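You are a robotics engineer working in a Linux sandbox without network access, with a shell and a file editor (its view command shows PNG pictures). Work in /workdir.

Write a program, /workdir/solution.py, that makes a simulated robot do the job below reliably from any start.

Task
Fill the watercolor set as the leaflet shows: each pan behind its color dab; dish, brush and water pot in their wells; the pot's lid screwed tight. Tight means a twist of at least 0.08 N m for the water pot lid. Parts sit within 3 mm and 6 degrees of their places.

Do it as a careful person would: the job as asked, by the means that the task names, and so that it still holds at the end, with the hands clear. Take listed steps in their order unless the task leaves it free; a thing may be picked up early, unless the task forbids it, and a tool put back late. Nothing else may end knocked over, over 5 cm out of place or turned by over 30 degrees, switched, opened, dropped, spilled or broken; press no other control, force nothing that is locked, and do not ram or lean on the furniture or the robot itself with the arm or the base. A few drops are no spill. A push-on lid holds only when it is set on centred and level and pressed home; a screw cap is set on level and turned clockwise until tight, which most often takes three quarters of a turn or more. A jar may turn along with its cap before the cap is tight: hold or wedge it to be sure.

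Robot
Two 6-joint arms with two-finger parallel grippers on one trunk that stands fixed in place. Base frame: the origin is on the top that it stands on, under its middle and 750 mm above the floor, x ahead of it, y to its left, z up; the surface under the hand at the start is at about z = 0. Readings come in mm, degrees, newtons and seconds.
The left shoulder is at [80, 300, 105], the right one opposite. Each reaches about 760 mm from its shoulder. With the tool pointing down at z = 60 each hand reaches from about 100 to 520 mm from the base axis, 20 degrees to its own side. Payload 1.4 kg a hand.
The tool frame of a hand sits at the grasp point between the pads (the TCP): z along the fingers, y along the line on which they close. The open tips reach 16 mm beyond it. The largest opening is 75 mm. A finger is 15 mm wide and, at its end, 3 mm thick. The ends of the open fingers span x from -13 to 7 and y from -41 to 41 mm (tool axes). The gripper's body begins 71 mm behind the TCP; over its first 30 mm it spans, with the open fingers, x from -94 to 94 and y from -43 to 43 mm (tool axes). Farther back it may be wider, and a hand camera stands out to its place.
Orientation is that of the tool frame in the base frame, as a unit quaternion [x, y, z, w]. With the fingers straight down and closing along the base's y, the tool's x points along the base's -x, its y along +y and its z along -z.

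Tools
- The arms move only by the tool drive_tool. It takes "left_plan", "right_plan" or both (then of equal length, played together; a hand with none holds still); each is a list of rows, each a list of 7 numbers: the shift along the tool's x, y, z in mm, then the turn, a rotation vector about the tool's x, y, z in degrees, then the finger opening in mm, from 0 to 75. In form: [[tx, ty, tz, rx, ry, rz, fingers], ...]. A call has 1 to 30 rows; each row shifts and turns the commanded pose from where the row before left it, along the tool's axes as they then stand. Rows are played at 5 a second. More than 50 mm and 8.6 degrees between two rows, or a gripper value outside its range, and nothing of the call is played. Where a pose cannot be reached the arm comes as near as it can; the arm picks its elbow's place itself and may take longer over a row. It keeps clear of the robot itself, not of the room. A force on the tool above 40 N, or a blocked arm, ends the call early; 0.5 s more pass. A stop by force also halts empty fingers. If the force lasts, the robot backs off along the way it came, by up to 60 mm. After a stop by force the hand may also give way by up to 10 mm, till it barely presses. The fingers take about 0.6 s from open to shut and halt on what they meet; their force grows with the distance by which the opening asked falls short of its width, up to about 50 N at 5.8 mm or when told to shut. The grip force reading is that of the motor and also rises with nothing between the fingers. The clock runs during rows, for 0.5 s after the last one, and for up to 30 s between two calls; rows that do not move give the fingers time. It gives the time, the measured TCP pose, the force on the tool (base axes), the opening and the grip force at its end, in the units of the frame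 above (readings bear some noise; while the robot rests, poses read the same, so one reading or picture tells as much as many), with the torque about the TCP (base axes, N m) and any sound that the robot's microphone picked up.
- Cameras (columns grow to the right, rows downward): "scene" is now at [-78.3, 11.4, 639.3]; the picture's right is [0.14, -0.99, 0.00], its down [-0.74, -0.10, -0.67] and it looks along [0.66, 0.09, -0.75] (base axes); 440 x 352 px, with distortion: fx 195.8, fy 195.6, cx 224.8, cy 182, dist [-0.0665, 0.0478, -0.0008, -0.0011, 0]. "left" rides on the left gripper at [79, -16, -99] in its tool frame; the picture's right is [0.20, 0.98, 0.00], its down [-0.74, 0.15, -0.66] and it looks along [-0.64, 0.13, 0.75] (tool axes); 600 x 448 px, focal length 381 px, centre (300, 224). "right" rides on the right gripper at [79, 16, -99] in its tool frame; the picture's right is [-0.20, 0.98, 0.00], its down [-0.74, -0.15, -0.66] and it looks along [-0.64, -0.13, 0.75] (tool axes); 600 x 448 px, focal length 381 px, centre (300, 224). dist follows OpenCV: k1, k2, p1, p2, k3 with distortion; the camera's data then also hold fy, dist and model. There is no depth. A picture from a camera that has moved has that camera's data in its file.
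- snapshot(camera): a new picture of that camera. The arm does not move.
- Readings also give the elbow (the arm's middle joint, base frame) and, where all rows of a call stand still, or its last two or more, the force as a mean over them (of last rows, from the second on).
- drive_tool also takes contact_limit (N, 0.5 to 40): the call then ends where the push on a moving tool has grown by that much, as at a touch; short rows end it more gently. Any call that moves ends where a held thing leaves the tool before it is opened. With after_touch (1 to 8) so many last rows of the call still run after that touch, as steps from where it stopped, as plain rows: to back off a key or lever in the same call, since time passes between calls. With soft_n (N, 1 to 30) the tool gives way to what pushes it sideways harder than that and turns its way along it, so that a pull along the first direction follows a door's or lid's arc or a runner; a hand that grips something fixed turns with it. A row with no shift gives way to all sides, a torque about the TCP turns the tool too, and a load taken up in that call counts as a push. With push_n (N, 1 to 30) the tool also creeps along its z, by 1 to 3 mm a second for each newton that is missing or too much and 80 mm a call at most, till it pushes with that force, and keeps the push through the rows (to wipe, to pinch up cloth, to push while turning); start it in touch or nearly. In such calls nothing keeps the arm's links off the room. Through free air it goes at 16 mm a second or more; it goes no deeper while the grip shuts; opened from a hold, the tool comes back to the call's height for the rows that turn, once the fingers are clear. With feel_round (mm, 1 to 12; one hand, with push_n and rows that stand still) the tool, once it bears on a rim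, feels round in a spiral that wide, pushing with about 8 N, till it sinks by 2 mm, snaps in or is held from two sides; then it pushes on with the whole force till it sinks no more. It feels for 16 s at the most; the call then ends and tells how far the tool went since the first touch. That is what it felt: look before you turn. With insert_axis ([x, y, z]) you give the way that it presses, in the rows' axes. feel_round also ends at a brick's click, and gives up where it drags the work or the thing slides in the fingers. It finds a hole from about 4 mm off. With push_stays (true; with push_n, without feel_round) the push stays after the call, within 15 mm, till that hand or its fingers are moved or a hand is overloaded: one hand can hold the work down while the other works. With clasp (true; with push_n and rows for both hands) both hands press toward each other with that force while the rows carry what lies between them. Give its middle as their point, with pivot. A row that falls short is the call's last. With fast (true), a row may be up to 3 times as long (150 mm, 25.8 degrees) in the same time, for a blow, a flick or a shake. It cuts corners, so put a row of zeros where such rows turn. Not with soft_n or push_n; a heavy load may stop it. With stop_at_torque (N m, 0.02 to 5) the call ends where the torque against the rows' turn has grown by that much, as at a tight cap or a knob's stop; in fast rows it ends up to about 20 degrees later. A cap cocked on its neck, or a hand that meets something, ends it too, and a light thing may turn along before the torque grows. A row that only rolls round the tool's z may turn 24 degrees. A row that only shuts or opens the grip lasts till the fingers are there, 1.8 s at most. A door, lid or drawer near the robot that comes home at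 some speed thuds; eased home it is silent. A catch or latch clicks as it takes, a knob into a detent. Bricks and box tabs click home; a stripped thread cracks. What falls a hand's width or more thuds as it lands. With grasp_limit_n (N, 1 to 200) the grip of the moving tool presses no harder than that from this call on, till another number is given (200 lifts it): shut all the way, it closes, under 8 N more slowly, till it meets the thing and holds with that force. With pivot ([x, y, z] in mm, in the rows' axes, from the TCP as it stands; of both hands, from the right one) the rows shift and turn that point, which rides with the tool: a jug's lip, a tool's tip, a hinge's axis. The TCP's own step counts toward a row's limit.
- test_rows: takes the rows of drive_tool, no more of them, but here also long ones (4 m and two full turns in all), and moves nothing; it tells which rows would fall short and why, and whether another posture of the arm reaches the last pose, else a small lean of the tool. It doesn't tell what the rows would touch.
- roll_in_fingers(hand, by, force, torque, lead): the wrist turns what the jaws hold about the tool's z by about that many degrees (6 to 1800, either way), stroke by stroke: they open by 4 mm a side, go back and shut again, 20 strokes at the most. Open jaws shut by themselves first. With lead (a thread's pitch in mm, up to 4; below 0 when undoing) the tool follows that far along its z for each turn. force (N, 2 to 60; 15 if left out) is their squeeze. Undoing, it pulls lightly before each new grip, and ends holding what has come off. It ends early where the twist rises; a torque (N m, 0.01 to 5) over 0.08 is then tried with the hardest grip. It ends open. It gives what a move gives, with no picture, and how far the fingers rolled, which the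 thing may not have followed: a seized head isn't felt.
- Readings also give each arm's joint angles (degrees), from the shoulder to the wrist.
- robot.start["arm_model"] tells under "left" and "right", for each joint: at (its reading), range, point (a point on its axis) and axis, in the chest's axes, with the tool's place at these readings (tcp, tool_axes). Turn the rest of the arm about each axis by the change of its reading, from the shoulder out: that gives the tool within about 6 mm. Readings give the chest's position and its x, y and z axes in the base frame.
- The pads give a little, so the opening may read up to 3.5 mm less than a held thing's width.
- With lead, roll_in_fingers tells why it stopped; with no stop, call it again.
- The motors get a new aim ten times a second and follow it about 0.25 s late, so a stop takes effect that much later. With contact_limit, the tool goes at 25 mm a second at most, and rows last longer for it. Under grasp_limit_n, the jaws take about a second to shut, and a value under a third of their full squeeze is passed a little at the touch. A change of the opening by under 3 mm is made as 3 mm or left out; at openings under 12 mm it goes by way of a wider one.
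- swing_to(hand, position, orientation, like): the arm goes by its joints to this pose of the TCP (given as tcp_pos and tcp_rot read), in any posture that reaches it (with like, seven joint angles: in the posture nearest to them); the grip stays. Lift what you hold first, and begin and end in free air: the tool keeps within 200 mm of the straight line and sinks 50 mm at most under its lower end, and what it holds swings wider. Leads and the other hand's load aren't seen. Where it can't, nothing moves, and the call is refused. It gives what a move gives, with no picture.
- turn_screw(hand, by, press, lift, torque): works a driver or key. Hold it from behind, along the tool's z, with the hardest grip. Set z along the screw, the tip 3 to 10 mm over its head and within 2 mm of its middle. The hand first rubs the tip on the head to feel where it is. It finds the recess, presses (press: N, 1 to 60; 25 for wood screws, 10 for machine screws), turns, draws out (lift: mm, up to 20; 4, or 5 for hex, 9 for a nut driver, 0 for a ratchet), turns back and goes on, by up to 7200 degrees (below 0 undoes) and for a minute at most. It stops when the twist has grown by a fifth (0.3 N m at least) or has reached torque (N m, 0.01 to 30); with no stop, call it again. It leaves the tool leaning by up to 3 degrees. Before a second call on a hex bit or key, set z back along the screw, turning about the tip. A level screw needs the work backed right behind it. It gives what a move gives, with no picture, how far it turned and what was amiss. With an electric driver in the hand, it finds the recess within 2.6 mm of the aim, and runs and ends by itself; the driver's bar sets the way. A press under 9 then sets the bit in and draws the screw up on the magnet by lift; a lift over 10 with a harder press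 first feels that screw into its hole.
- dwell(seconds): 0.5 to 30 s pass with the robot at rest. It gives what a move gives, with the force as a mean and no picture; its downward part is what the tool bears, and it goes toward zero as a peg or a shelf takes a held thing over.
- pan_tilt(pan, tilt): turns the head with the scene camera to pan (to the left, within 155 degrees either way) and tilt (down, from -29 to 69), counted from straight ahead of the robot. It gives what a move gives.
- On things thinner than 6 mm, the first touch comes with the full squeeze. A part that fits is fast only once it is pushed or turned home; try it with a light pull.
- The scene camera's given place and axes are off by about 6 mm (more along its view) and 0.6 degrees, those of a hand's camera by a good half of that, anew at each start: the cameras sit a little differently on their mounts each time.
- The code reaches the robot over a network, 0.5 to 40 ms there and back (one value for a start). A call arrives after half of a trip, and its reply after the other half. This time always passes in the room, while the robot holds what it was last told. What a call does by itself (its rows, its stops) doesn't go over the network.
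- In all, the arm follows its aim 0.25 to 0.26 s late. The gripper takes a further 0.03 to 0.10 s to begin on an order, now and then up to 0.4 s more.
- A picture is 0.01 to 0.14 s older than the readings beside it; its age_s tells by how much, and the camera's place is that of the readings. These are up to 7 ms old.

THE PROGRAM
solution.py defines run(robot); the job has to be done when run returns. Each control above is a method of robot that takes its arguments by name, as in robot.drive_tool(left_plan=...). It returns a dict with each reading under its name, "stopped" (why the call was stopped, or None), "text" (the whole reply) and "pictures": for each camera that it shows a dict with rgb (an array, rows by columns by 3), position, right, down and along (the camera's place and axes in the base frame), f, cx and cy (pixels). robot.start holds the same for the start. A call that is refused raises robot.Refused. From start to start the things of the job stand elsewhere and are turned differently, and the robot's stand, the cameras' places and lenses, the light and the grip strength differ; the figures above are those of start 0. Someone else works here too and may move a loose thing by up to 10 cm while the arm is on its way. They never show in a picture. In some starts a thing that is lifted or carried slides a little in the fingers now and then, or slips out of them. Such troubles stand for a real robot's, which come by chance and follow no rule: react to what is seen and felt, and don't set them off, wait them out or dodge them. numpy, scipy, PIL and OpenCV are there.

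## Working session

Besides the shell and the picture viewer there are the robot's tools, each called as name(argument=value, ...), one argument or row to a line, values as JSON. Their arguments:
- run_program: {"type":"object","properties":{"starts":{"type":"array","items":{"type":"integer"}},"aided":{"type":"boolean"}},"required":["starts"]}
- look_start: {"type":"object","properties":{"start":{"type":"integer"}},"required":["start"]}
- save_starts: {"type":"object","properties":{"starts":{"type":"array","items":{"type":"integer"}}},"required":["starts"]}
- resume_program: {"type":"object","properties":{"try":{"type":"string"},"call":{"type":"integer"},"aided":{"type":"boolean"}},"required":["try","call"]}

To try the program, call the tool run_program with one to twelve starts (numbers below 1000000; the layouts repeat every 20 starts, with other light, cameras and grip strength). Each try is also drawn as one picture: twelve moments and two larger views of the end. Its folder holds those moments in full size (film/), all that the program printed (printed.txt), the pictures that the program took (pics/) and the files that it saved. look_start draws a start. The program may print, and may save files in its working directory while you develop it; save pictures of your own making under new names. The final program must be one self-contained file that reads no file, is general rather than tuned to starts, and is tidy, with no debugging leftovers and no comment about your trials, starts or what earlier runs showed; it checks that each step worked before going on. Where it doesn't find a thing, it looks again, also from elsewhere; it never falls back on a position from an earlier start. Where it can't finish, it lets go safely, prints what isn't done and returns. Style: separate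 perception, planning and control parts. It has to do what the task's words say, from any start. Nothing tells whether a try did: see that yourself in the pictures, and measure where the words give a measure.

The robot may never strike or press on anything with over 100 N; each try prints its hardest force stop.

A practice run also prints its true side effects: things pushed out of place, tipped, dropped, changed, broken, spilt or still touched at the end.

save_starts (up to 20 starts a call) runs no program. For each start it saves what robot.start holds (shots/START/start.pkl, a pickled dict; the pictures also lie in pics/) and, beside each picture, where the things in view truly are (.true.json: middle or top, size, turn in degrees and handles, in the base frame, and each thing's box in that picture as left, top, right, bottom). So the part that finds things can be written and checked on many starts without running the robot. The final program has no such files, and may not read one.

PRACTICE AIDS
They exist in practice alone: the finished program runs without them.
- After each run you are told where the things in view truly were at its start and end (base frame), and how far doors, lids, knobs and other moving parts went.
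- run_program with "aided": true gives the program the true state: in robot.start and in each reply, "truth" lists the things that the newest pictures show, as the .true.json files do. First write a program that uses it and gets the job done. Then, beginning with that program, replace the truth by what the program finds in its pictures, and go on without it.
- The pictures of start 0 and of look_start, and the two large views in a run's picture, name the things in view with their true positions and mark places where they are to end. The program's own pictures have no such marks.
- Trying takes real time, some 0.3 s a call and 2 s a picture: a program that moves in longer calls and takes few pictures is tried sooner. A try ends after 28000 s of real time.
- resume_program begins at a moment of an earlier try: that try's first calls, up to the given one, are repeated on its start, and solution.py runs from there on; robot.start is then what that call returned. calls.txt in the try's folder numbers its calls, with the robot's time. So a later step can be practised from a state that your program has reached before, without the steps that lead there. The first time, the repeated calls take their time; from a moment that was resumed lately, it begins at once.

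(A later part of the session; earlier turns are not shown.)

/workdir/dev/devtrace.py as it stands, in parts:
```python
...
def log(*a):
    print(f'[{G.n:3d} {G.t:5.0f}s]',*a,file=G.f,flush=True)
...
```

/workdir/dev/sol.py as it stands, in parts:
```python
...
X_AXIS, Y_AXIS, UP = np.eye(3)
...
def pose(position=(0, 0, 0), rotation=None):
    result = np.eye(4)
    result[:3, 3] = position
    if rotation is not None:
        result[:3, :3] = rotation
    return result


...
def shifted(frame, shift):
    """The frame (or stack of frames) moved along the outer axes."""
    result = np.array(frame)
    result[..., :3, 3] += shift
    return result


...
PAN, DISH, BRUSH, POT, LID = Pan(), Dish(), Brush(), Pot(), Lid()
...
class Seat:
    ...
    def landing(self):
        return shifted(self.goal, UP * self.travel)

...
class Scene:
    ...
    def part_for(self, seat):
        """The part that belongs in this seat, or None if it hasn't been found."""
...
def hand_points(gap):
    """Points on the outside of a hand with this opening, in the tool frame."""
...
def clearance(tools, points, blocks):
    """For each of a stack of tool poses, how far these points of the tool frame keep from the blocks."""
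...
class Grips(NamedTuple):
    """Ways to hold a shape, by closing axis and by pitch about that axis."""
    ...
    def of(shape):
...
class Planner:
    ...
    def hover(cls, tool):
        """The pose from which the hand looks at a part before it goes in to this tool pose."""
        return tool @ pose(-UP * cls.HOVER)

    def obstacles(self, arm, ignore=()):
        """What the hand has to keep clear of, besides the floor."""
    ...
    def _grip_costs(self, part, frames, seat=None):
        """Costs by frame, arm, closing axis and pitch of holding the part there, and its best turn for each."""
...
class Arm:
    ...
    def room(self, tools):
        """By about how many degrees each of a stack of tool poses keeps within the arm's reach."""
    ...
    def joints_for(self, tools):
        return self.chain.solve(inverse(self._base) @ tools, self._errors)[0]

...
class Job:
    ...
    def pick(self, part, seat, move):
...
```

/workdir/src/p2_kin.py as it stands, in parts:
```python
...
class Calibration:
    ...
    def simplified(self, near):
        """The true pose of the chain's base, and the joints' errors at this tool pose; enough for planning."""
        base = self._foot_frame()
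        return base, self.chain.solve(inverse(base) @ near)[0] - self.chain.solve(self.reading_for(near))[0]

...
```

```bash
cd /workdir; cat src/p7*.py src/p8*.py
```

```text
# ======================================================================================
# Control: one arm
# ======================================================================================

class Setback(Exception):
    """A step did not work; the job looks at the scene again and goes on from there."""


class Arm:
    """Drives one arm by true tool poses in the set frame, and takes calibrated pictures with its camera."""

    def __init__(self, robot, hand, base):
        self.robot, self.hand = robot, hand
        self.chain = Chain(robot.start["arm_model"][hand], np.array(robot.start["chest position"]))
        self.calibration = Calibration(self.chain, base)
        self._read(robot.start)
        self.aim, self.opening = self.reading, self.gap
        self.load, self.held = None, None  # the part in the fingers, and its pose in the tool frame
        self.lens = robot.start["pictures"][hand]
        axes = Rotation.from_matrix(np.array([self.lens[name] for name in ("right", "down", "along")]).T).as_matrix()
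        self.mount = inverse(self.reading) @ pose(self.lens["position"], axes)
        self.board_color = np.array([90.0, 100.0, 95.0])
        self.foot = place_points(base, self.chain.foot * (1, 1, 0))
        side = np.sign(self.chain.foot[1])
        outward = side * np.degrees(np.arcsin(np.clip((300 - side * self.foot[1]) / 220, 0.1, 0.9)))
        self.parking = flat_pose(*self.foot, outward) @ pose((220, 0, 130), pointing_down(0, 5))
        inward = np.degrees(np.arctan2(-self.foot[1], -self.foot[0])) / 2
        self._midway = flat_pose(*self.foot, inward) @ pose((330, 0, 55), pointing_down(inward / -2, 5))
        self.fixes = 0  # how many pictures have calibrated the arm
        self.barred = []  # tool poses that have not worked
        self._base, self._errors = base, 0.0
        self._fell_short = False

    def _read(self, reply):
        hand = self.hand
        self.reading = pose(reply[f"{hand}_tcp_pos"], Rotation.from_quat(reply[f"{hand}_tcp_rot"]).as_matrix())
        self.gap = reply[f"{hand}_finger_gap"]

    @property
    def tool(self):
        return self.calibration.true_pose(self.reading)

    @property
    def yaw(self):
        return np.degrees(np.arctan2(-self.tool[1, 0], -self.tool[0, 0]))

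    def room(self, tools):
        """By about how many degrees each of a stack of tool poses keeps within the arm's reach."""
        room = self.chain.solve(inverse(self._base) @ tools, self._errors)[1]
        for barred in self.barred:
            distances = np.linalg.norm(tools[..., :3, 3] - barred[:3, 3], axis=-1)
            chords = np.linalg.norm(tools[..., :3, :3] - barred[:3, :3], axis=(-2, -1))
            room = np.minimum(room, distances / 2 + 25 * chords - 8)
        return room

    def within_reach(self, tools):
        """These tool poses, each shifted and tilted a little where that brings it within reach."""
        tools, steps = np.array(tools), np.diag([4, 4, 0, 1.5, 1.5, 0])
        for _ in range(15):
            for index in np.flatnonzero(self.room(tools) < 1):
                options = np.array([nudged(tools[index], step) for step in (*steps, *-steps)])
                tools[index] = options[self.room(options).argmax()]
        return tools

    def joints_for(self, tools):
        return self.chain.solve(inverse(self._base) @ tools, self._errors)[0]

    def tool_for(self, joints):
        return self._base @ self.chain.forward(joints + self._errors)[0]

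    def drive(self, aims, opening=None, step=30.0, swing=8.0, **options):
        """Commands the arm through these readings and lets it come to rest; tells whether it got through."""
        self.opening = float(np.clip(self.opening if opening is None else opening, 0, FULL_OPENING))
        rows, before = [], self.reading
        for aim in aims:
            twist = twist_between(self.aim, aim)
            count = int(np.ceil(max(np.linalg.norm(twist[:3]) / step, np.linalg.norm(twist[3:]) / swing, 0.01)))
            for _ in range(count):
                axes = self.aim[:3, :3]
                rows.append([*map(float, np.r_[twist[:3] @ axes, twist[3:] @ axes] / count), self.opening])
                self.aim = nudged(self.aim, twist / count)
        rows.append([0.0] * 6 + [self.opening])
        for some in np.array_split(rows, int(np.ceil(len(rows) / 30))):
            reply = self.robot.drive_tool(**{f"{self.hand}_plan": some.tolist()}, **options)
            self._read(reply)
            self._fell_short = "out of reach" in reply["text"]
            if reply["stopped"] or self._fell_short:
                self.aim = self.reading
                break
        self.calibration.moved(apart(before, self.reading)[0] + 3 * apart(before, self.reading)[1])
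        return not reply["stopped"]

    def follow(self, tools, opening=None, **options):
        """Moves the tool through these true poses; tells whether nothing stopped it."""
        free = self.drive([self.calibration.reading_for(tool) for tool in tools], opening, **options)
        if self.load and not self.has_load():
            raise Setback(f"the {self.load.shape.name} has slipped out of the fingers")
        if self._fell_short and np.any(np.greater(apart(self.tool, tools[-1]), 4)):
            self.barred.append(tools[-1])
            raise Setback(f"the {self.hand} arm cannot reach there")
        return free

    def trust_reading(self, share):
        """Takes this share of the present lag for lasting, so that later commands make up for it."""
        self.aim = nudged(self.aim, share * twist_between(self.aim, self.reading))

    def settle(self, tool, distance=1.2, angle=0.8, **options):
        """Corrects the soft arm's lag until the tool is this near to the pose."""
        for _ in range(3):
            if np.all(np.less(apart(self.tool, tool), (distance, angle))):
                break
            if apart(self.aim, self.calibration.reading_for(tool))[0] < 0.1:
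                self.trust_reading(0.7)
            if not self.follow([tool], **options):
                break

    def ease_load(self, frames):
        """Brings the load exactly to the first of these poses, then slowly through the others."""
        first, *others = np.array(frames) @ inverse(self.held)
        self.settle(first)
        self.follow(others, step=2.5, swing=3.0)

    def grip(self, force):
        self.drive([], 0, grasp_limit_n=force)

    def snapshot(self):
        return self.robot.snapshot(camera=self.hand)["pictures"][self.hand]

    def calibrate_mount(self):
        """Finds the camera's place on the hand from the fingers' outlines at several openings."""
        shots = [(self.lens, self.robot.start[f"{self.hand}_finger_gap"])]
        for opening in (70, 50, Lookouts.GAP):
            self.drive([], opening)
            shots.append((self.snapshot(), self.gap))
        self.mount = find_mount(shots, self.mount)

    def picture(self, solids):
        """A picture with its true camera pose, and whether that agrees with the landmarks not hidden by the solids."""
        tool = self.tool
        picture = Picture(self.snapshot(), tool @ self.mount)

        def block_with_hand(load_too):
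            pieces = [(piece, 1.2) for piece in finger_pieces(self.load_width() if self.load else self.gap)]
            if self.load and load_too:
                pieces.append((place_points(self.held, self.load.shape.corners), 3.0))
            picture.blockers = [Solid(place_points(tool, corners), margin) for corners, margin in pieces]

        block_with_hand(True)
        fit = locate(picture, self.calibration.doubt(self.reading), solids)
        located = fit.support > 0.68 and fit.count >= 25 if self.fixes > 2 else fit.support > 0.78 and fit.count >= 120
        if located:
            self.fixes += 1
            self.calibration.learn(self.reading, inverse(fit.pose) @ tool, fit.information)
            self._base, self._errors = self.calibration.simplified(self._midway)
            tool = inverse(fit.pose) @ tool
            picture.camera = tool @ self.mount
        block_with_hand(False)
        return picture, located or (self.fixes > 2 and (fit.count < 40 or fit.support > 0.55))

    def measure_load(self, picture):
        """Finds how the load lies in the fingers; it can slide along their faces and turn between them."""
        shape, tool = self.load.shape, picture.camera @ inverse(self.mount)
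        axes = np.kron(np.eye(2), tool[:3, :3])
        fast, slid = (fit_part(picture, shape, tool @ self.held, axes @ deviations @ axes.T, reaches)
                      for deviations, reaches in ((spread([0.25] * 3, [0.5] * 3), (4, 2)),
                                                  (spread([3, 0.8, 3], [1.5, 8, 2]), (16, 12, 8, 4, 2))))
        fit = fast if fast.support > slid.support - 0.04 else slid
        if fit.support > 0.6:
            self.held = inverse(tool) @ fit.pose

    def has_load(self):
        return self.load is not None and self.gap > max(self.load_width() - 6, 3)

    @property
    def load_pose(self):
        return self.tool @ self.held

    def load_width(self):
        return np.ptp(place_points(self.held, self.load.shape.corners)[:, 1])


# ======================================================================================
# Control: the job
# ======================================================================================

class Job:
    ROUNDS, ATTEMPTS, SEARCH_LOOKS = 3, 12, 200
    LIFT = 16.0  # a load waits this high over its well
    TIGHT = 0.22  # N m

    def __init__(self, robot, base):
        self.scene = Scene()
        self.arms = [Arm(robot, hand, base) for hand in ("left", "right")]
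        self.planner = Planner(self.scene, self.arms)
        self.lookouts = {}
        self.busy = None  # the arm that is not parked
        self.unseen, self.looks_left = Lookouts.LIKELIHOOD.copy(), self.SEARCH_LOOKS
        self.lid_tight = False

    # ---- moving and looking

    def park(self):
        if self.busy:
            self.travel(self.busy, self.busy.parking, Lookouts.GAP)

    def travel(self, arm, tool, opening=None):
        if arm is not self.busy:
            self.park()
            self.busy = arm
        route = self.planner.route(arm, tool, opening or arm.gap)
        if not arm.follow(route, opening):
            arm.barred.append(tool)
            raise Setback(f"the {arm.hand} arm was stopped on its way")
        arm.settle(route[-1], 6.0, 3.0)

    def look(self, arm):
        picture, usable = arm.picture(self.scene.solids(1.5))
        if not usable:
            return
        ground = Ground(picture, arm.board_color)
        arm.board_color = ground.board_color
        if arm.load:
            arm.measure_load(picture)
            ground.hide(place_points(picture.camera @ inverse(arm.mount) @ arm.held, arm.load.shape.corners))
        self.scene.observe(ground)

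    def visit(self, arm, index):
        lookouts = self.lookouts[arm]
        self.unseen[lookouts.shows[index]] *= 0.05
        try:
            self.travel(arm, lookouts.tools[index], Lookouts.GAP)
        except Setback as setback:
            print(f"looking around: {setback}")
        self.look(self.busy)

    def prepare(self):
        """Draws both hands back, then calibrates each arm on views of the holder from several sides."""
        for arm in self.arms:
            arm.follow(arm.within_reach([shifted(arm.tool, -100 * X_AXIS)]))
            arm.calibrate_mount()
            arm.follow(self.planner.route(arm, arm.parking, arm.gap))
        for arm in self.arms:
            self.lookouts[arm] = Lookouts(arm, self.planner)
            for index in self.lookouts[arm].around_holder(10):
                self.visit(arm, index)
                if arm.fixes >= 5:
                    break
            self.lookouts[arm] = Lookouts(arm, self.planner)

    def take_stock(self, looks):
        """Confirms the parts that are in doubt, and takes up to so many looks for those that are missing."""
        scene = self.scene
        for step in range(looks + 16):
            if scene.lost:
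                self.unseen = Lookouts.LIKELIHOOD + 30 * sum(Lookouts.near(place, 70) for place in scene.lost)
                scene.lost.clear()
            doubtful = [part for part in scene.parts if not part.confirmed]
            if doubtful:
                self.inspect(min(doubtful, key=lambda part: np.linalg.norm(part.middle - self.busy.tool[:3, 3])))
            elif step < looks and self.looks_left and any(scene.is_missing(seat.shape) for seat in scene.seats):
                self.looks_left -= 1
                self.visit(*self.best_lookout(self.unseen))
            else:
                return

    def best_lookout(self, weights, tried=()):
        """The arm and the lookout that show most of these weights, unlike those tried."""
        worths = [self.lookouts[arm].worths(weights, [index for other, index in tried if other is arm])
                  * (1 if arm is self.busy else 0.6) for arm in self.arms]
        side = np.argmax([worth.max() for worth in worths])
        return self.arms[side], worths[side].argmax()

    def inspect(self, part):
        """Makes sure of a part's pose with a close look, or else forgets the part."""
        tried = []
        for _ in range(3):
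            weights = Lookouts.near(part.middle, 45 if part.shape is BRUSH else 20)
            for other in self.scene.parts:
                weights += 0.15 * Lookouts.near(other.middle, 20) * (not other.confirmed)
            tried.append(self.best_lookout(weights, tried))
            self.visit(*tried[-1])
            if part.confirmed or part not in self.scene.parts:
                return
        self.scene.forget(part)

    # ---- handling

    def pick(self, part, seat, move):
        arm, shape = move.arm, part.shape
        opening = self.planner.widest_opening(arm, move.start @ move.grip, part, move.width, 25)
        self.travel(arm, Planner.hover(move.start @ move.grip), opening)
        part.range = np.inf
        self.look(arm)
        if (part not in self.scene.parts or not part.confirmed or self.scene.seat_for(part) is not seat
                or np.any(np.greater(shape.apart(part.pose, move.start), 8))):
            raise Setback(f"the {shape.name} is not as it was seen before")
        start = shape.nearest_turn(part.pose, move.start)
        tool = start @ move.grip
        part.range = np.inf
        arm.settle(tool @ pose(-UP * (shape.height - shape.grip_height + 10)), 2.0, 1.5)
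        arm.settle(tool, contact_limit=12)
        arrived = apart(arm.tool, tool)[0] < max(4.0, 0.4 * shape.height)
        if arrived:
            arm.grip(shape.grip_force)
        if not (arrived and -4.5 < arm.gap - move.width < 2.5):
            arm.drive([], opening)
            arm.follow([Planner.hover(tool)])
            arm.barred.append(tool)
            raise Setback(f"the fingers missed the {shape.name}")
        twist = twist_between(inverse(move.grip), inverse(arm.tool) @ start)
        arm.load, arm.held = part, nudged(inverse(move.grip), twist * (1, 0, 1, 0, 1, 0))
        self.scene.take(part)
        if not arm.follow([shifted(tool, UP * 25)]):
            raise Setback(f"the {shape.name} could not be lifted")

    def carry(self, arm, frame):
        """Brings the load to this pose and sees there how it lies in the fingers."""
        self.travel(arm, frame @ inverse(arm.held))
        self.look(arm)

    def insert(self, arm, seat, target):
        """Feels the load into its seat, and tries another corner if it hangs on the rim."""
        tried = []
        while ways := [signs for signs in self.planner.ways_in(arm, seat, target) if signs not in tried]:
            tried.append(ways[0])
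            arm.ease_load(self.planner.entry(seat, target, ways[0]))
            self.look(arm)
            distance, angle = seat.shape.apart(arm.load_pose, target)
            if distance < 2.0 and angle < 3.5:
                return
            arm.follow([shifted(arm.tool, UP * (seat.depth + 5))])
            self.carry(arm, shifted(target, UP * (seat.depth + self.LIFT)))
        raise Setback(f"the {seat.shape.name} does not go in")

    def cap(self, arm, target):
        """Sets the lid level on the neck, which leaves it 1 mm of play, and rubs it round if it hangs on the rim."""
        def miss():
            return twist_between(target, arm.load_pose)

        down = shifted(target, UP * -1.5)
        circle = [shifted(target, turn((0, 0, angle)) @ (4, 0, 0)) for angle in range(0, 420, 45)]
        for _ in range(4):
            for _ in range(3):
                arm.settle(shifted(target, UP * 5.5) @ inverse(arm.held), 0.6)
                self.look(arm)
                if np.hypot(*miss()[:2]) < 0.8 and np.hypot(*miss()[3:5]) < 1.5:
                    break
            for way in ([down], circle + [down]):
                arm.follow(way @ inverse(arm.held), step=2.0)
                self.look(arm)
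                if miss()[2] < 1.2 and np.hypot(*miss()[3:5]) < 4:
                    return

    def lay(self, arm, target):
        """Brings the load over a free spot and lowers it there."""
        self.carry(arm, shifted(target, UP * self.LIFT))
        tool = target @ inverse(arm.held)
        for height in (5, 0):
            arm.settle(shifted(tool, UP * height), contact_limit=12)

    def let_go(self, arm, expected):
        """Opens the fingers, takes the hand off the load and looks at what it has left."""
        part = arm.load
        arm.drive([], self.planner.widest_opening(arm, arm.tool, part, arm.load_width(), 13))
        arm.load = None
        self.scene.put(part, expected)
        self.draw_back(arm)

    def draw_back(self, arm):
        lifted = shifted(arm.tool, UP * 12)
        arm.follow(arm.within_reach([lifted, lifted @ pose(UP * (12 - Planner.HOVER))]))
        arm.drive([], arm.opening + 15)
        self.look(arm)

    def transfer(self, part, seat, move):
        arm, target = move.arm, move.target
        self.pick(part, seat, move)
        if move.rest is not None:
            self.lay(arm, target)
        else:
            self.carry(arm, shifted(target, UP * (seat.depth - seat.travel + self.LIFT)))
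            if seat.shape is BRUSH:
                arm.ease_load(self.planner.brush_entry(target))
            elif seat.shape is LID:
                self.cap(arm, target)
            else:
                self.insert(arm, seat, target)
        self.let_go(arm, target if move.rest is None else move.rest)

    def set_aside(self, arm):
        """Puts the load on a free spot of the board, or else down to where it is."""
        spot = self.planner.spot_for_load(arm)
        if spot is None:
            spot = arm.load_pose
            spot[2, 3] -= max(min(z - ground_height(x, y) for x, y, z in place_points(spot, arm.load.shape.corners)), 0)
        arm.follow(arm.within_reach([shifted(arm.tool, UP * 15)]))
        self.lay(arm, spot)
        self.let_go(arm, arm.load_pose)

    def screw(self, lid, seat):
        """Turns the lid clockwise, stroke by stroke, until it resists twice in a row; the well holds the pot."""
        arm, yaws = max(((arm, self.planner.stroke(arm, seat)) for arm in self.arms),
                        key=lambda option: len(option[1]) + 4 * (option[0] is self.busy))
        if len(yaws) < 5:
            raise Setback("no hand can turn the lid")
        self.travel(arm, Planner.lid_grip(seat, yaws[0], seat.travel + 20), Planner.LID_OPENING)
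        self.look(arm)
        if lid not in self.scene.parts or not seat.bears(lid.pose):
            raise Setback("the lid is not on the pot")
        lid.pose, lid.range = shifted(seat.goal, UP * np.clip(lid.pose[2, 3] - seat.goal[2, 3], 0, seat.travel)), np.inf
        span = yaws[0] - yaws[-1]
        if self.lid_tight:  # tight, yet not down: it is cocked and has to be undone first
            for _ in range(1 + 500 // span):
                self.turn_lid(arm, lid, seat, yaws[::-1], 4 * self.TIGHT)
        self.lid_tight = resisted = False
        for _ in range(1200 // span):
            before = resisted
            turned, resisted = self.turn_lid(arm, lid, seat, yaws, self.TIGHT)
            if before and resisted and turned < 30:
                self.lid_tight = True
                break
        self.draw_back(arm)

    @staticmethod
    def turn_lid(arm, lid, seat, yaws, torque):
        """One stroke through these yaws; tells how far it went clockwise, and whether this torque ended it."""
        height = lid.pose[2, 3] - seat.goal[2, 3]
        way_back = np.linspace(np.clip(arm.yaw, min(yaws), max(yaws)), yaws[0], 12)
        arm.follow([Planner.lid_grip(seat, yaw, height) for yaw in way_back], Planner.LID_OPENING)
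        arm.settle(Planner.lid_grip(seat, yaws[0], height), 1.5, 1.5)
        arm.grip(LID.grip_force)
        held = abs(arm.gap - 2 * LID.half[1]) < 4
        heights = np.clip(height - (yaws[0] - np.array(yaws)) * LID_LEAD / 360, 0, seat.travel) - 1.5
        stroke = [Planner.lid_grip(seat, *step) for step in zip(yaws, heights)]
        try:
            free = held and arm.follow(stroke, stop_at_torque=torque)
        finally:
            arm.drive([], Planner.LID_OPENING)
        if not held:
            raise Setback("the fingers missed the lid")
        turned = yaws[0] - arm.yaw
        lid.pose = shifted(seat.goal, UP * np.clip(height - turned * LID_LEAD / 360, 0, seat.travel))
        return turned, not free

    def recover(self):
        """Frees the hand after a setback: sets its load aside, or notes where it was lost."""
        for arm in self.arms:
            for _ in range(3):
                try:
                    if arm.has_load():
                        self.set_aside(arm)
                except Setback as setback:
                    print(f"freeing the hand: {setback}")
            if arm.load:
                self.give_up_load(arm)

    def give_up_load(self, arm):
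        """Opens the fingers where they are; the load has to be found again."""
        arm.drive([], arm.load_width() + Planner.PICK_SLACK)
        self.scene.put(arm.load, arm.load_pose)
        self.scene.forget(arm.load)
        arm.load = None

    # ---- the order of work

    def is_done(self, seat):
        return self.scene.is_filled(seat) and (seat.shape is not LID or self.lid_tight)

    def undone(self):
        return [seat for seat in self.scene.seats if not self.is_done(seat)]

    def advance(self, seat, part):
        """Takes the next step toward having this part in its seat."""
        if seat.shape is LID and seat.bears(part.pose):
            return self.screw(part, seat)
        self.lid_tight &= seat.shape is not LID
        intruder = self.scene.in_the_way(seat, part)
        if intruder:
            part, seat = intruder, self.scene.seat_for(intruder)
        move = self.planner.move(part, seat, self.busy)
        if move is None:
            part.range = np.inf
            for arm in self.arms:
                arm.barred.clear()
        elif intruder:
            self.pick(part, seat, move)
            self.set_aside(move.arm)
        else:
            self.transfer(part, seat, move)

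    def fill(self, seat):
        for arm in self.arms:
            arm.barred.clear()
        for _ in range(self.ATTEMPTS):
            try:
                self.take_stock(30 if self.scene.lost or self.scene.is_missing(seat.shape) else 0)
                part = self.scene.part_for(seat)
                if part is None or self.is_done(seat) or (seat.base and not self.is_done(seat.base)):
                    return
                self.advance(seat, part)
            except Setback as setback:
                print(f"{seat.name}: {setback}")
                self.recover()

    def review(self):
        """Looks at every part once more; the pot cannot have moved under a lid that is in place."""
        for part in self.scene.parts:
            if part.shape is not POT:
                part.range = np.inf
        self.take_stock(0)

    def work(self):
        self.prepare()
        for _ in range(self.ROUNDS):
            for seat in self.undone():
                self.fill(seat)
            self.review()
            if not self.undone():
                break
        self.park()


def survey(robot):
    """The set frame in the base frame, or None if the head doesn't see the holder whichever way it looks."""
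    holder = find_holder(robot.start["pictures"]["scene"])
    for pan, tilt in ((0, 55), (25, 55), (-25, 55), (0, 40), (50, 55), (-50, 55)):
        if holder is None:
            robot.pan_tilt(pan=pan, tilt=tilt)
            holder = find_holder(robot.snapshot(camera="scene")["pictures"]["scene"])
    return holder


def run(robot):
    holder = survey(robot)
    if holder is None:
        print("Not done: the holder was not found.")
        return
    job = Job(robot, inverse(holder))
    try:
        job.work()
    except (Setback, robot.Refused) as trouble:
        print(f"Stopped: {trouble}")
        job.recover()
    names = [seat.name for seat in job.undone()]
    print(f"Not done: {', '.join(names)}." if names else "The set is filled and the lid is tight.")
```

```bash
cd /workdir; ls runs | tail -20; cat dev/devtrace.py; cat dev/cfg.py; cat dev/verdict.py
```

```text
030_start142
030_start143
030_start145
030_start146
030_start148
030_start149
030_start154
031_start2
032_start160
032_start161
032_start162
032_start163
032_start164
032_start165
032_start166
032_start167
032_start168
032_start169
033_start164
033_start168
"""dev-only logging around sol.py"""
import sys, time, pickle, copy, traceback, functools
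import numpy as np
import sol
from sol import *
np.set_printoptions(precision=1, suppress=True, linewidth=200)
NAMES={'large watercolor pan':PAN,'square water pot':POT,'small mixing dish':DISH,'short wash brush':BRUSH,'water pot lid':LID}
class G: f=None; n=0; truth=None; origin=None; looks=[]; t=0; pic=0; job=None; t0=time.time()
def log(*a):
    print(f'[{G.n:3d} {G.t:5.0f}s]',*a,file=G.f,flush=True)
def strip(r):
    r=dict(r)
    if 'pictures' in r: r['pictures']={k:{a:b for a,b in v.items() if a!='rgb'} for k,v in r['pictures'].items()}
    return r
class Rec:
    def __init__(s,robot):
        s.robot=robot; s.start=robot.start; s.Refused=robot.Refused; s.calls=[]
        s.note(robot.start)
    def note(s,r):
        t=r.get('truth')
        if t:
            G.truth=t if isinstance(t,list) else t.get('things',t)
            if G.origin is None:
                for x in G.truth:
                    if x['name']=='short wash brush': G.origin=np.array([x['centre'][0]-124.3,x['centre'][1],0])
                for x in G.truth:
                    if x['name']=='wooden pan holder': G.origin=np.array([x['centre'][0],x['centre'][1],0])
        G.t=r.get('t',G.t)
    def __getattr__(s,name):
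        def call(**k):
            r=getattr(s.robot,name)(**k); G.n+=1
            s.calls.append((name,k,strip(r))); s.note(r)
            if name=='snapshot': G.pic+=1
            if 'out of reach' in r.get('text',''): log('   SHORT',[l[-120:] for l in r['text'].split('\n') if 'out of reach' in l])
            if r.get('stopped'): log('   STOP',name,str(r['stopped'])[:150])
            if 'sound' in r.get('text','').lower() or 'heard' in r.get('text','').lower(): log('   SOUND',[l for l in r['text'].split('\n') if 'sound' in l.lower() or 'heard' in l.lower()])
            return r
        return call
def true_near(shape,mid):
    if not G.truth or G.origin is None: return None
    c=[(np.linalg.norm(np.array(x['centre'])-G.origin-mid),i) for i,x in enumerate(G.truth) if NAMES.get(x['name']) is shape]
    if not c: return None
    d,i=min(c); x=G.truth[i]
    return (np.array(x['centre'])-G.origin,x['yaw'],x['tilt']) if d<25 else None
def desc(shape,fr):
    m=place_points(fr,shape.middle); yaw=np.degrees(np.arctan2(fr[1,0],fr[0,0])); tilt=angle_between(fr[:3,2],UP)
    s=f'{shape.name} {m} y{yaw:.0f} t{tilt:.0f}'
    t=true_near(shape,m)
    if t:
        dy=(yaw-t[1]+45)%90-45
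        s+=f' ERR{m-t[0]} dy{0 if shape.round else dy:.1f} tt{t[2]}'
    return s
def wrap(cls,name,before=None,after=None):
    old=getattr(cls,name)
    @functools.wraps(old)
    def new(self,*a,**k):
        c=before(self,*a,**k) if before else None
        t=time.process_time()
        r=old(self,*a,**k)
        if after: after(self,r,c,time.process_time()-t,*a,**k)
        return r
    setattr(cls,name,new)
def install():
    old=sol.locate
    def locate(p,d,s):
        G.fit=old(p,d,s); return G.fit
    sol.locate=locate
    def b_look(job,arm):
        G.job=job
        return {p:(p.pose.copy(),p.range) for p in job.scene.parts}, arm.tool, (None if arm.held is None else arm.held.copy())
    def a_look(job,r,c,dt,arm):
        old,tool,held=c; f=G.fit
        log(f'look {arm.hand} pic{G.pic} at {arm.tool[:3,3]} sup {f.support:.2f} n {f.count} corr {twist_between(tool,arm.tool)} cpu {dt:.1f} parts {len(job.scene.parts)}')
        for p in job.scene.parts:
            if p not in old: log('     new',desc(p.shape,p.pose),f'r{p.range:.0f}')
            elif p.range!=old[p][1] and (old[p][1]==np.inf or p.range<190 and ground_height(*p.middle[:2])<25 or p.shape.apart(p.pose,old[p][0])[0]>3): log('     upd',desc(p.shape,p.pose),f'r{p.range:.0f}')
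        for p in old:
            if p not in job.scene.parts: log('     GONE',desc(p.shape,p.pose))
        if arm.load and hasattr(G,'hfit'): log('     held',desc(arm.load.shape,G.camera@inverse(arm.mount)@arm.held),'d',twist_between(held,arm.held),f'sup {G.hfit.support:.2f} n {G.hfit.count}')
        G.looks.append(dict(pic=G.pic,n=G.n,hand=arm.hand,camera=G.camera,mount=arm.mount,gap=arm.gap,board=arm.board_color,before=[(p.shape.name,*old[p]) for p in old],
            after=[(p.shape.name,p.pose,p.range,p.paint.total,p.paint.weight) for p in job.scene.parts],load=arm.load and arm.load.shape.name,held0=held,held=arm.held,truth=G.truth,origin=G.origin,
            dabs=[(s.dab.total,s.dab.weight) for s in job.scene.seats[:12]]))
    wrap(Job,'look',b_look,a_look)
    def a_pic(arm,r,c,dt,*a): G.camera=r[0].camera
    wrap(Arm,'picture',None,a_pic)
    old_fp=sol.fit_part
    def fit_part(*a,**k):
        r=old_fp(*a,**k); G.fits=(getattr(G,'fits',[])+[r])[-2:]; return r
    sol.fit_part=fit_part
    def a_ml(arm,r,c,dt,*a): G.hfit=G.fits[0] if G.fits[0].support>G.fits[1].support-0.04 else G.fits[1]
    wrap(Arm,'measure_load',None,a_ml)
    def a_read(arm,r,c,dt,reply): arm.force,arm.torque=np.array(reply[f"{arm.hand}_wrist_force"]),np.array(reply[f"{arm.hand}_ft_torque"])
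    wrap(Arm,'_read',None,a_read)
    def a_move(pl,m,c,dt,part,seat,*a,**k):
        if m is None: log('PLAN none',seat and seat.name); return
        t0,t1=m.start@m.grip,m.target@m.grip
        log(f'PLAN {seat and seat.name}: {m.arm.hand} w{m.width} {desc(part.shape,part.pose)} tilt {angle_between(t0[:3,2],-UP):.0f}->{angle_between(t1[:3,2],-UP):.0f} rest {None if m.rest is None else m.rest[:3,3]} cpu {dt:.1f}')
    wrap(Planner,'move',None,a_move)
    def a_settle(arm,r,c,dt,tool,*a,**k): log(f'   settle {G.n-c} calls err {twist_between(tool,arm.tool)} F {arm.force}')
    wrap(Arm,'settle',lambda *a,**k:G.n,a_settle)
    def a_follow(arm,r,c,dt,tools,*a,**k):
        if len(tools)>1: log(f'   follow {len(tools)} err {twist_between(tools[-1],arm.tool)} F {arm.force} gap {arm.gap}'+(f' T {arm.torque[2]:.2f} yaw {arm.yaw:.0f}' if 'stop_at_torque' in k else ''))
    wrap(Arm,'follow',None,a_follow)
    wrap(Arm,'grip',None,lambda arm,*a,**k: log(f'   grip gap {arm.gap}'))
    wrap(Arm,'calibrate_mount',lambda arm:arm.mount,lambda arm,r,c,dt: log('mount',twist_between(c,arm.mount)))
    wrap(Job,'let_go',lambda job,arm,e: log('   release',twist_between(e,arm.tool@arm.held)))
    wrap(Job,'fill',lambda job,seat:(save_state(job),log('FILL',seat.name)))
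    wrap(Job,'review',lambda job:(save_state(job),log('FILL review')))
    wrap(Job,'screw',lambda job,*a:log('SCREW'))
    wrap(Job,'recover',lambda job,*a: log('RECOVER',sys.exc_info()[1]))
def save_state(job):
    robots=[a.robot for a in job.arms]; L=job.lookouts
    for a in job.arms: a.robot=None
    job.lookouts={}
    class Pk(pickle.Pickler):
        def persistent_id(s,o): return o.name if isinstance(o,Shape) else None
    Pk(open(f'state_{G.n}.pkl','wb')).dump((job,G.origin))
    job.lookouts=L
    for a,r in zip(job.arms,robots): a.robot=r
def load_state(path,robot):
    SH={s.name:s for s in (PAN,DISH,BRUSH,POT,LID)}
    class Un(pickle.Unpickler):
        def persistent_load(s,n): return SH[n]
    job,G.origin=Un(open(path,'rb')).load()
    for a in job.arms: a.robot=robot; a._base,a._errors=a.calibration.simplified(a._midway)
    for a in job.arms: job.lookouts[a]=Lookouts(a,job.planner)
    return job
def run(robot,main=None):
    G.f=open('log.txt','w'); install(); rec=Rec(robot)
    try:
        import cfg
        cfg.main(rec)
    except Exception:
        traceback.print_exc(file=G.f); traceback.print_exc(limit=-3)
    finally:
        log('END real',round(time.time()-G.t0),'cpu',round(time.process_time())); G.f.flush()
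        pickle.dump(dict(start=dict(robot.start),calls=rec.calls,looks=G.looks),open('rec.pkl','wb'))
import sol
def main(robot): sol.run(robot)
# success by the last truth of an aided run: python3 verdict.py RUNPREFIX
import sys,re
from ds import *
for d in sorted(glob.glob(f'/workdir/runs/{sys.argv[1]}*')):
    L=open(d+'/log.txt').read()
    print(os.path.basename(d),L.strip().split('\n')[-1],'looks',L.count('] look'),'gone',L.count('GONE'),'plans',L.count('PLAN'),'recover',L.count('RECOVER'),'screws',L.count('SCREW'),'short',L.count('SHORT'),'sounds',L.count('SOUND'))
```

```bash
cd /workdir/dev; cat > t44.py <<'E'
import glob,sys,re,pickle
from devtrace import *
run=sys.argv[1]
d=glob.glob(f'/workdir/runs/{run}')[0]
L=open(d+'/log.txt').read()
n=re.findall(r'\[\s*(\d+)\s+\d+s\] FILL (.*lid.*)',L)[0][0]
print([l for l in L.split('\n') if 'PLAN' in l and 'lid' in l])
SH={s.name:s for s in (PAN,DISH,BRUSH,POT,LID)}
class Un(pickle.Unpickler):
    def persistent_load(s,n): return SH[n]
job,o=Un(open(f'{d}/state_{n}.pkl','rb')).load()
print(o)
for a in job.arms: a.barred.clear(); a._base,a._errors=a.calibration.simplified(a._midway); print(a.hand,a._errors,a.chain.limits.T,a.foot)
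seat=job.scene.seats[-1]; part=job.scene.part_for(seat); pl=job.planner
print(part.pose)
(pick,),(pt,)=pl._grip_costs(part,part.pose[None])
(place,),(pt,)=pl._grip_costs(part,seat.landing[None],seat)
print('pick',pick[:,0,[-4,-3,-2,-1,0,1,2,3,4]]); print('place',place[:,0,[-4,-3,-2,-1,0,1,2,3,4]])
grips=Grips.of(LID)
for a in job.arms:
  for name,fr in (('pick',part.pose),('place',seat.landing)):
    tools=(fr@np.array(LID.turns))@grips.tools[0,0]
    print(a.hand,name,'room',a.room(tools).max(),a.room(shifted(tools,UP*25)).max(),a.room(Planner.hover(tools)).max(), a.joints_for(tools)[a.room(tools).argmax()], a.joints_for(Planner.hover(tools))[a.room(Planner.hover(tools)).argmax()])
E
python3 t44.py 030_start146; python3 t44.py 032_start166
```

```text
['[377   723s] PLAN lid: right w33.0 lid [  91.9 -379.6   18. ] y3 t0 ERR[-0.4  0.4  0. ] dy0.0 tt0 tilt 0->0 rest [ -65. -190.   12.] cpu 0.4', '[395   746s] PLAN lid: left w33.0 lid [ -65.4 -189.4   18.1] y0 t0 ERR[ 0.3 -0.4  0.1] dy0.0 tt0 tilt 0->0 rest None cpu 0.0']
[284.7 120.    0. ]
left [ 0.   0.9  0.4 -3.5 -0.9 -0.9] [[-148.  -88.    2.  -88.    2. -118.]
 [ 173.  118.  175.   88.  178.  118.]] [-212.1  180.     0. ]
right [ 0.  -0.   0.8 -0.5 -0.8 -2.6] [[-148.  -88.    2.  -88.    2. -118.]
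 [ 173.  118.  175.   88.  178.  118.]] [-212.1 -420.     0. ]
[[   1.    -0.    -0.    91.9]
 [   0.     1.     0.  -379.6]
 [   0.    -0.     1.    12. ]
 [   0.     0.     0.     1. ]]
pick [[inf inf inf inf inf inf inf inf inf]
 [2.9 1.8 0.9 0.1 0.  0.2 0.9 1.9 3.1]]
place [[inf inf inf inf inf inf inf inf inf]
 [inf inf inf inf inf inf inf inf inf]]
left pick room -48.84849858237425 -52.46429947075012 -54.47083739802292 [ 58.6  73.6  14.   94.9  89.9 166.8] [ 58.6  70.2  14.   98.3  89.9 166.7]
left place room 15.197308072651936 9.688507186240557 6.732848443914122 [38.9 25.3 84.9 72.8 90.1 99.5] [38.8 24.9 76.9 81.3 90.1 99.4]
right pick room 31.72237616535618 26.759633793996343 23.854976300984717 [ 15.   15.8 108.3  56.3  90.7 -75.2] [ 15.1  11.  105.1  64.1  90.7 -90. ]
right place room 14.53684481696365 10.380774400786905 7.3575540408146765 [ 56.7  31.9  74.7  73.5  90.2 -90.9] [  56.3   29.1   70.3   80.6   90.2 -106.3]Traceback (most recent call last):
  File "/workdir/dev/t44.py", line 5, in <module>
    L=open(d+'/log.txt').read()
      ~~~~^^^^^^^^^^^^^^
FileNotFoundError: [Errno 2] No such file or directory: '/workdir/runs/032_start166/log.txt'
```

```bash
cd /workdir/dev; cat >> t44.py <<'E'
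print(seat.name,seat.landing,seat.depth,seat.travel)
for a in job.arms:
    tools=(seat.landing@np.array(LID.turns))@grips.tools[0,0]
    blocks=pl.obstacles(a,[part]); pts=hand_points(33+5)
    st=tools,shifted(tools,UP*(seat.depth-seat.travel+18)),Planner.hover(tools)
    room=np.min([a.room(s) for s in st],axis=0)
    print(a.hand,'room',room); print(' beside',clearance(tools,pts,blocks)); print(' below',clearance(tools,pts,FLOOR))
    for b in blocks:
        c=clearance(tools,pts,[b])
        if c.min()<3: print('  block',b.frame[:3,3],b.half,c)
E
python3 t44.py 030_start146 | tail -32
```

```text
['[377   723s] PLAN lid: right w33.0 lid [  91.9 -379.6   18. ] y3 t0 ERR[-0.4  0.4  0. ] dy0.0 tt0 tilt 0->0 rest [ -65. -190.   12.] cpu 0.4', '[395   746s] PLAN lid: left w33.0 lid [ -65.4 -189.4   18.1] y0 t0 ERR[ 0.3 -0.4  0.1] dy0.0 tt0 tilt 0->0 rest None cpu 0.0']
[284.7 120.    0. ]
left [ 0.   0.9  0.4 -3.5 -0.9 -0.9] [[-148.  -88.    2.  -88.    2. -118.]
 [ 173.  118.  175.   88.  178.  118.]] [-212.1  180.     0. ]
right [ 0.  -0.   0.8 -0.5 -0.8 -2.6] [[-148.  -88.    2.  -88.    2. -118.]
 [ 173.  118.  175.   88.  178.  118.]] [-212.1 -420.     0. ]
[[   1.    -0.    -0.    91.9]
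 [   0.     1.     0.  -379.6]
 [   0.    -0.     1.    12. ]
 [   0.     0.     0.     1. ]]
pick [[inf inf inf inf inf inf inf inf inf]
 [2.9 1.8 0.9 0.1 0.  0.2 0.9 1.9 3.1]]
place [[inf inf inf inf inf inf inf inf inf]
 [inf inf inf inf inf inf inf inf inf]]
left pick room -48.84849858237425 -52.46429947075012 -54.47083739802292 [ 58.6  73.6  14.   94.9  89.9 166.8] [ 58.6  70.2  14.   98.3  89.9 166.7]
left place room 15.197308072651936 9.688507186240557 6.732848443914122 [38.9 25.3 84.9 72.8 90.1 99.5] [38.8 24.9 76.9 81.3 90.1 99.4]
right pick room 31.72237616535618 26.759633793996343 23.854976300984717 [ 15.   15.8 108.3  56.3  90.7 -75.2] [ 15.1  11.  105.1  64.1  90.7 -90. ]
right place room 14.53684481696365 10.380774400786905 7.3575540408146765 [ 56.7  31.9  74.7  73.5  90.2 -90.9] [  56.3   29.1   70.3   80.6   90.2 -106.3]
lid [[  1.    0.    0.   38.1]
 [  0.    1.    0.  -98.1]
 [  0.    0.    1.   55.3]
 [  0.    0.    0.    1. ]] 8.0 4.3
left room [  1.    2.5   4.    5.4   6.7   3.  -12.9 -29.2 -45.9 -62.7 -44.5 -27.9 -11.5   4.4   6.7   5.4   3.9   2.4   1.   -0.2  -1.   -1.3  -1.   -0.2]
 beside [ 1.  -0.2 -0.2 -0.2 -0.2 -0.2  1.  -0.2 -0.2 -0.2 -0.2 -0.2  1.  -0.2 -0.2 -0.2 -0.2 -0.2  1.  -0.2 -0.2 -0.2 -0.2 -0.2]
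 below [28.8 28.8 28.8 28.8 28.8 28.8 28.8 28.8 28.8 28.8 28.8 28.8 28.8 28.8 28.8 28.8 28.8 28.8 28.8 28.8 28.8 28.8 28.8 28.8]
  block [ 38.1 -98.1  38.5] (18.0, 18.0, 20.5) [ 1.  -0.2 -0.2 -0.2 -0.2 -0.2  1.  -0.2 -0.2 -0.2 -0.2 -0.2  1.  -0.2 -0.2 -0.2 -0.2 -0.2  1.  -0.2 -0.2 -0.2 -0.2 -0.2]
right room [ -0.8  -2.8  -4.4  -5.3  -5.2  -4.1  -2.3  -0.2   1.9   4.    5.8   7.4  -4.  -20.2 -36.7 -53.3 -54.  -37.3 -20.9  -4.9   7.    5.4   3.5   1.4]
 beside [ 1.  -0.2 -0.2 -0.2 -0.2 -0.2  1.  -0.2 -0.2 -0.2 -0.2 -0.2  1.  -0.2 -0.2 -0.2 -0.2 -0.2  1.  -0.2 -0.2 -0.2 -0.2 -0.2]
 below [28.8 28.8 28.8 28.8 28.8 28.8 28.8 28.8 28.8 28.8 28.8 28.8 28.8 28.8 28.8 28.8 28.8 28.8 28.8 28.8 28.8 28.8 28.8 28.8]
  block [ 38.1 -98.1  38.5] (18.0, 18.0, 20.5) [ 1.  -0.2 -0.2 -0.2 -0.2 -0.2  1.  -0.2 -0.2 -0.2 -0.2 -0.2  1.  -0.2 -0.2 -0.2 -0.2 -0.2  1.  -0.2 -0.2 -0.2 -0.2 -0.2]
```

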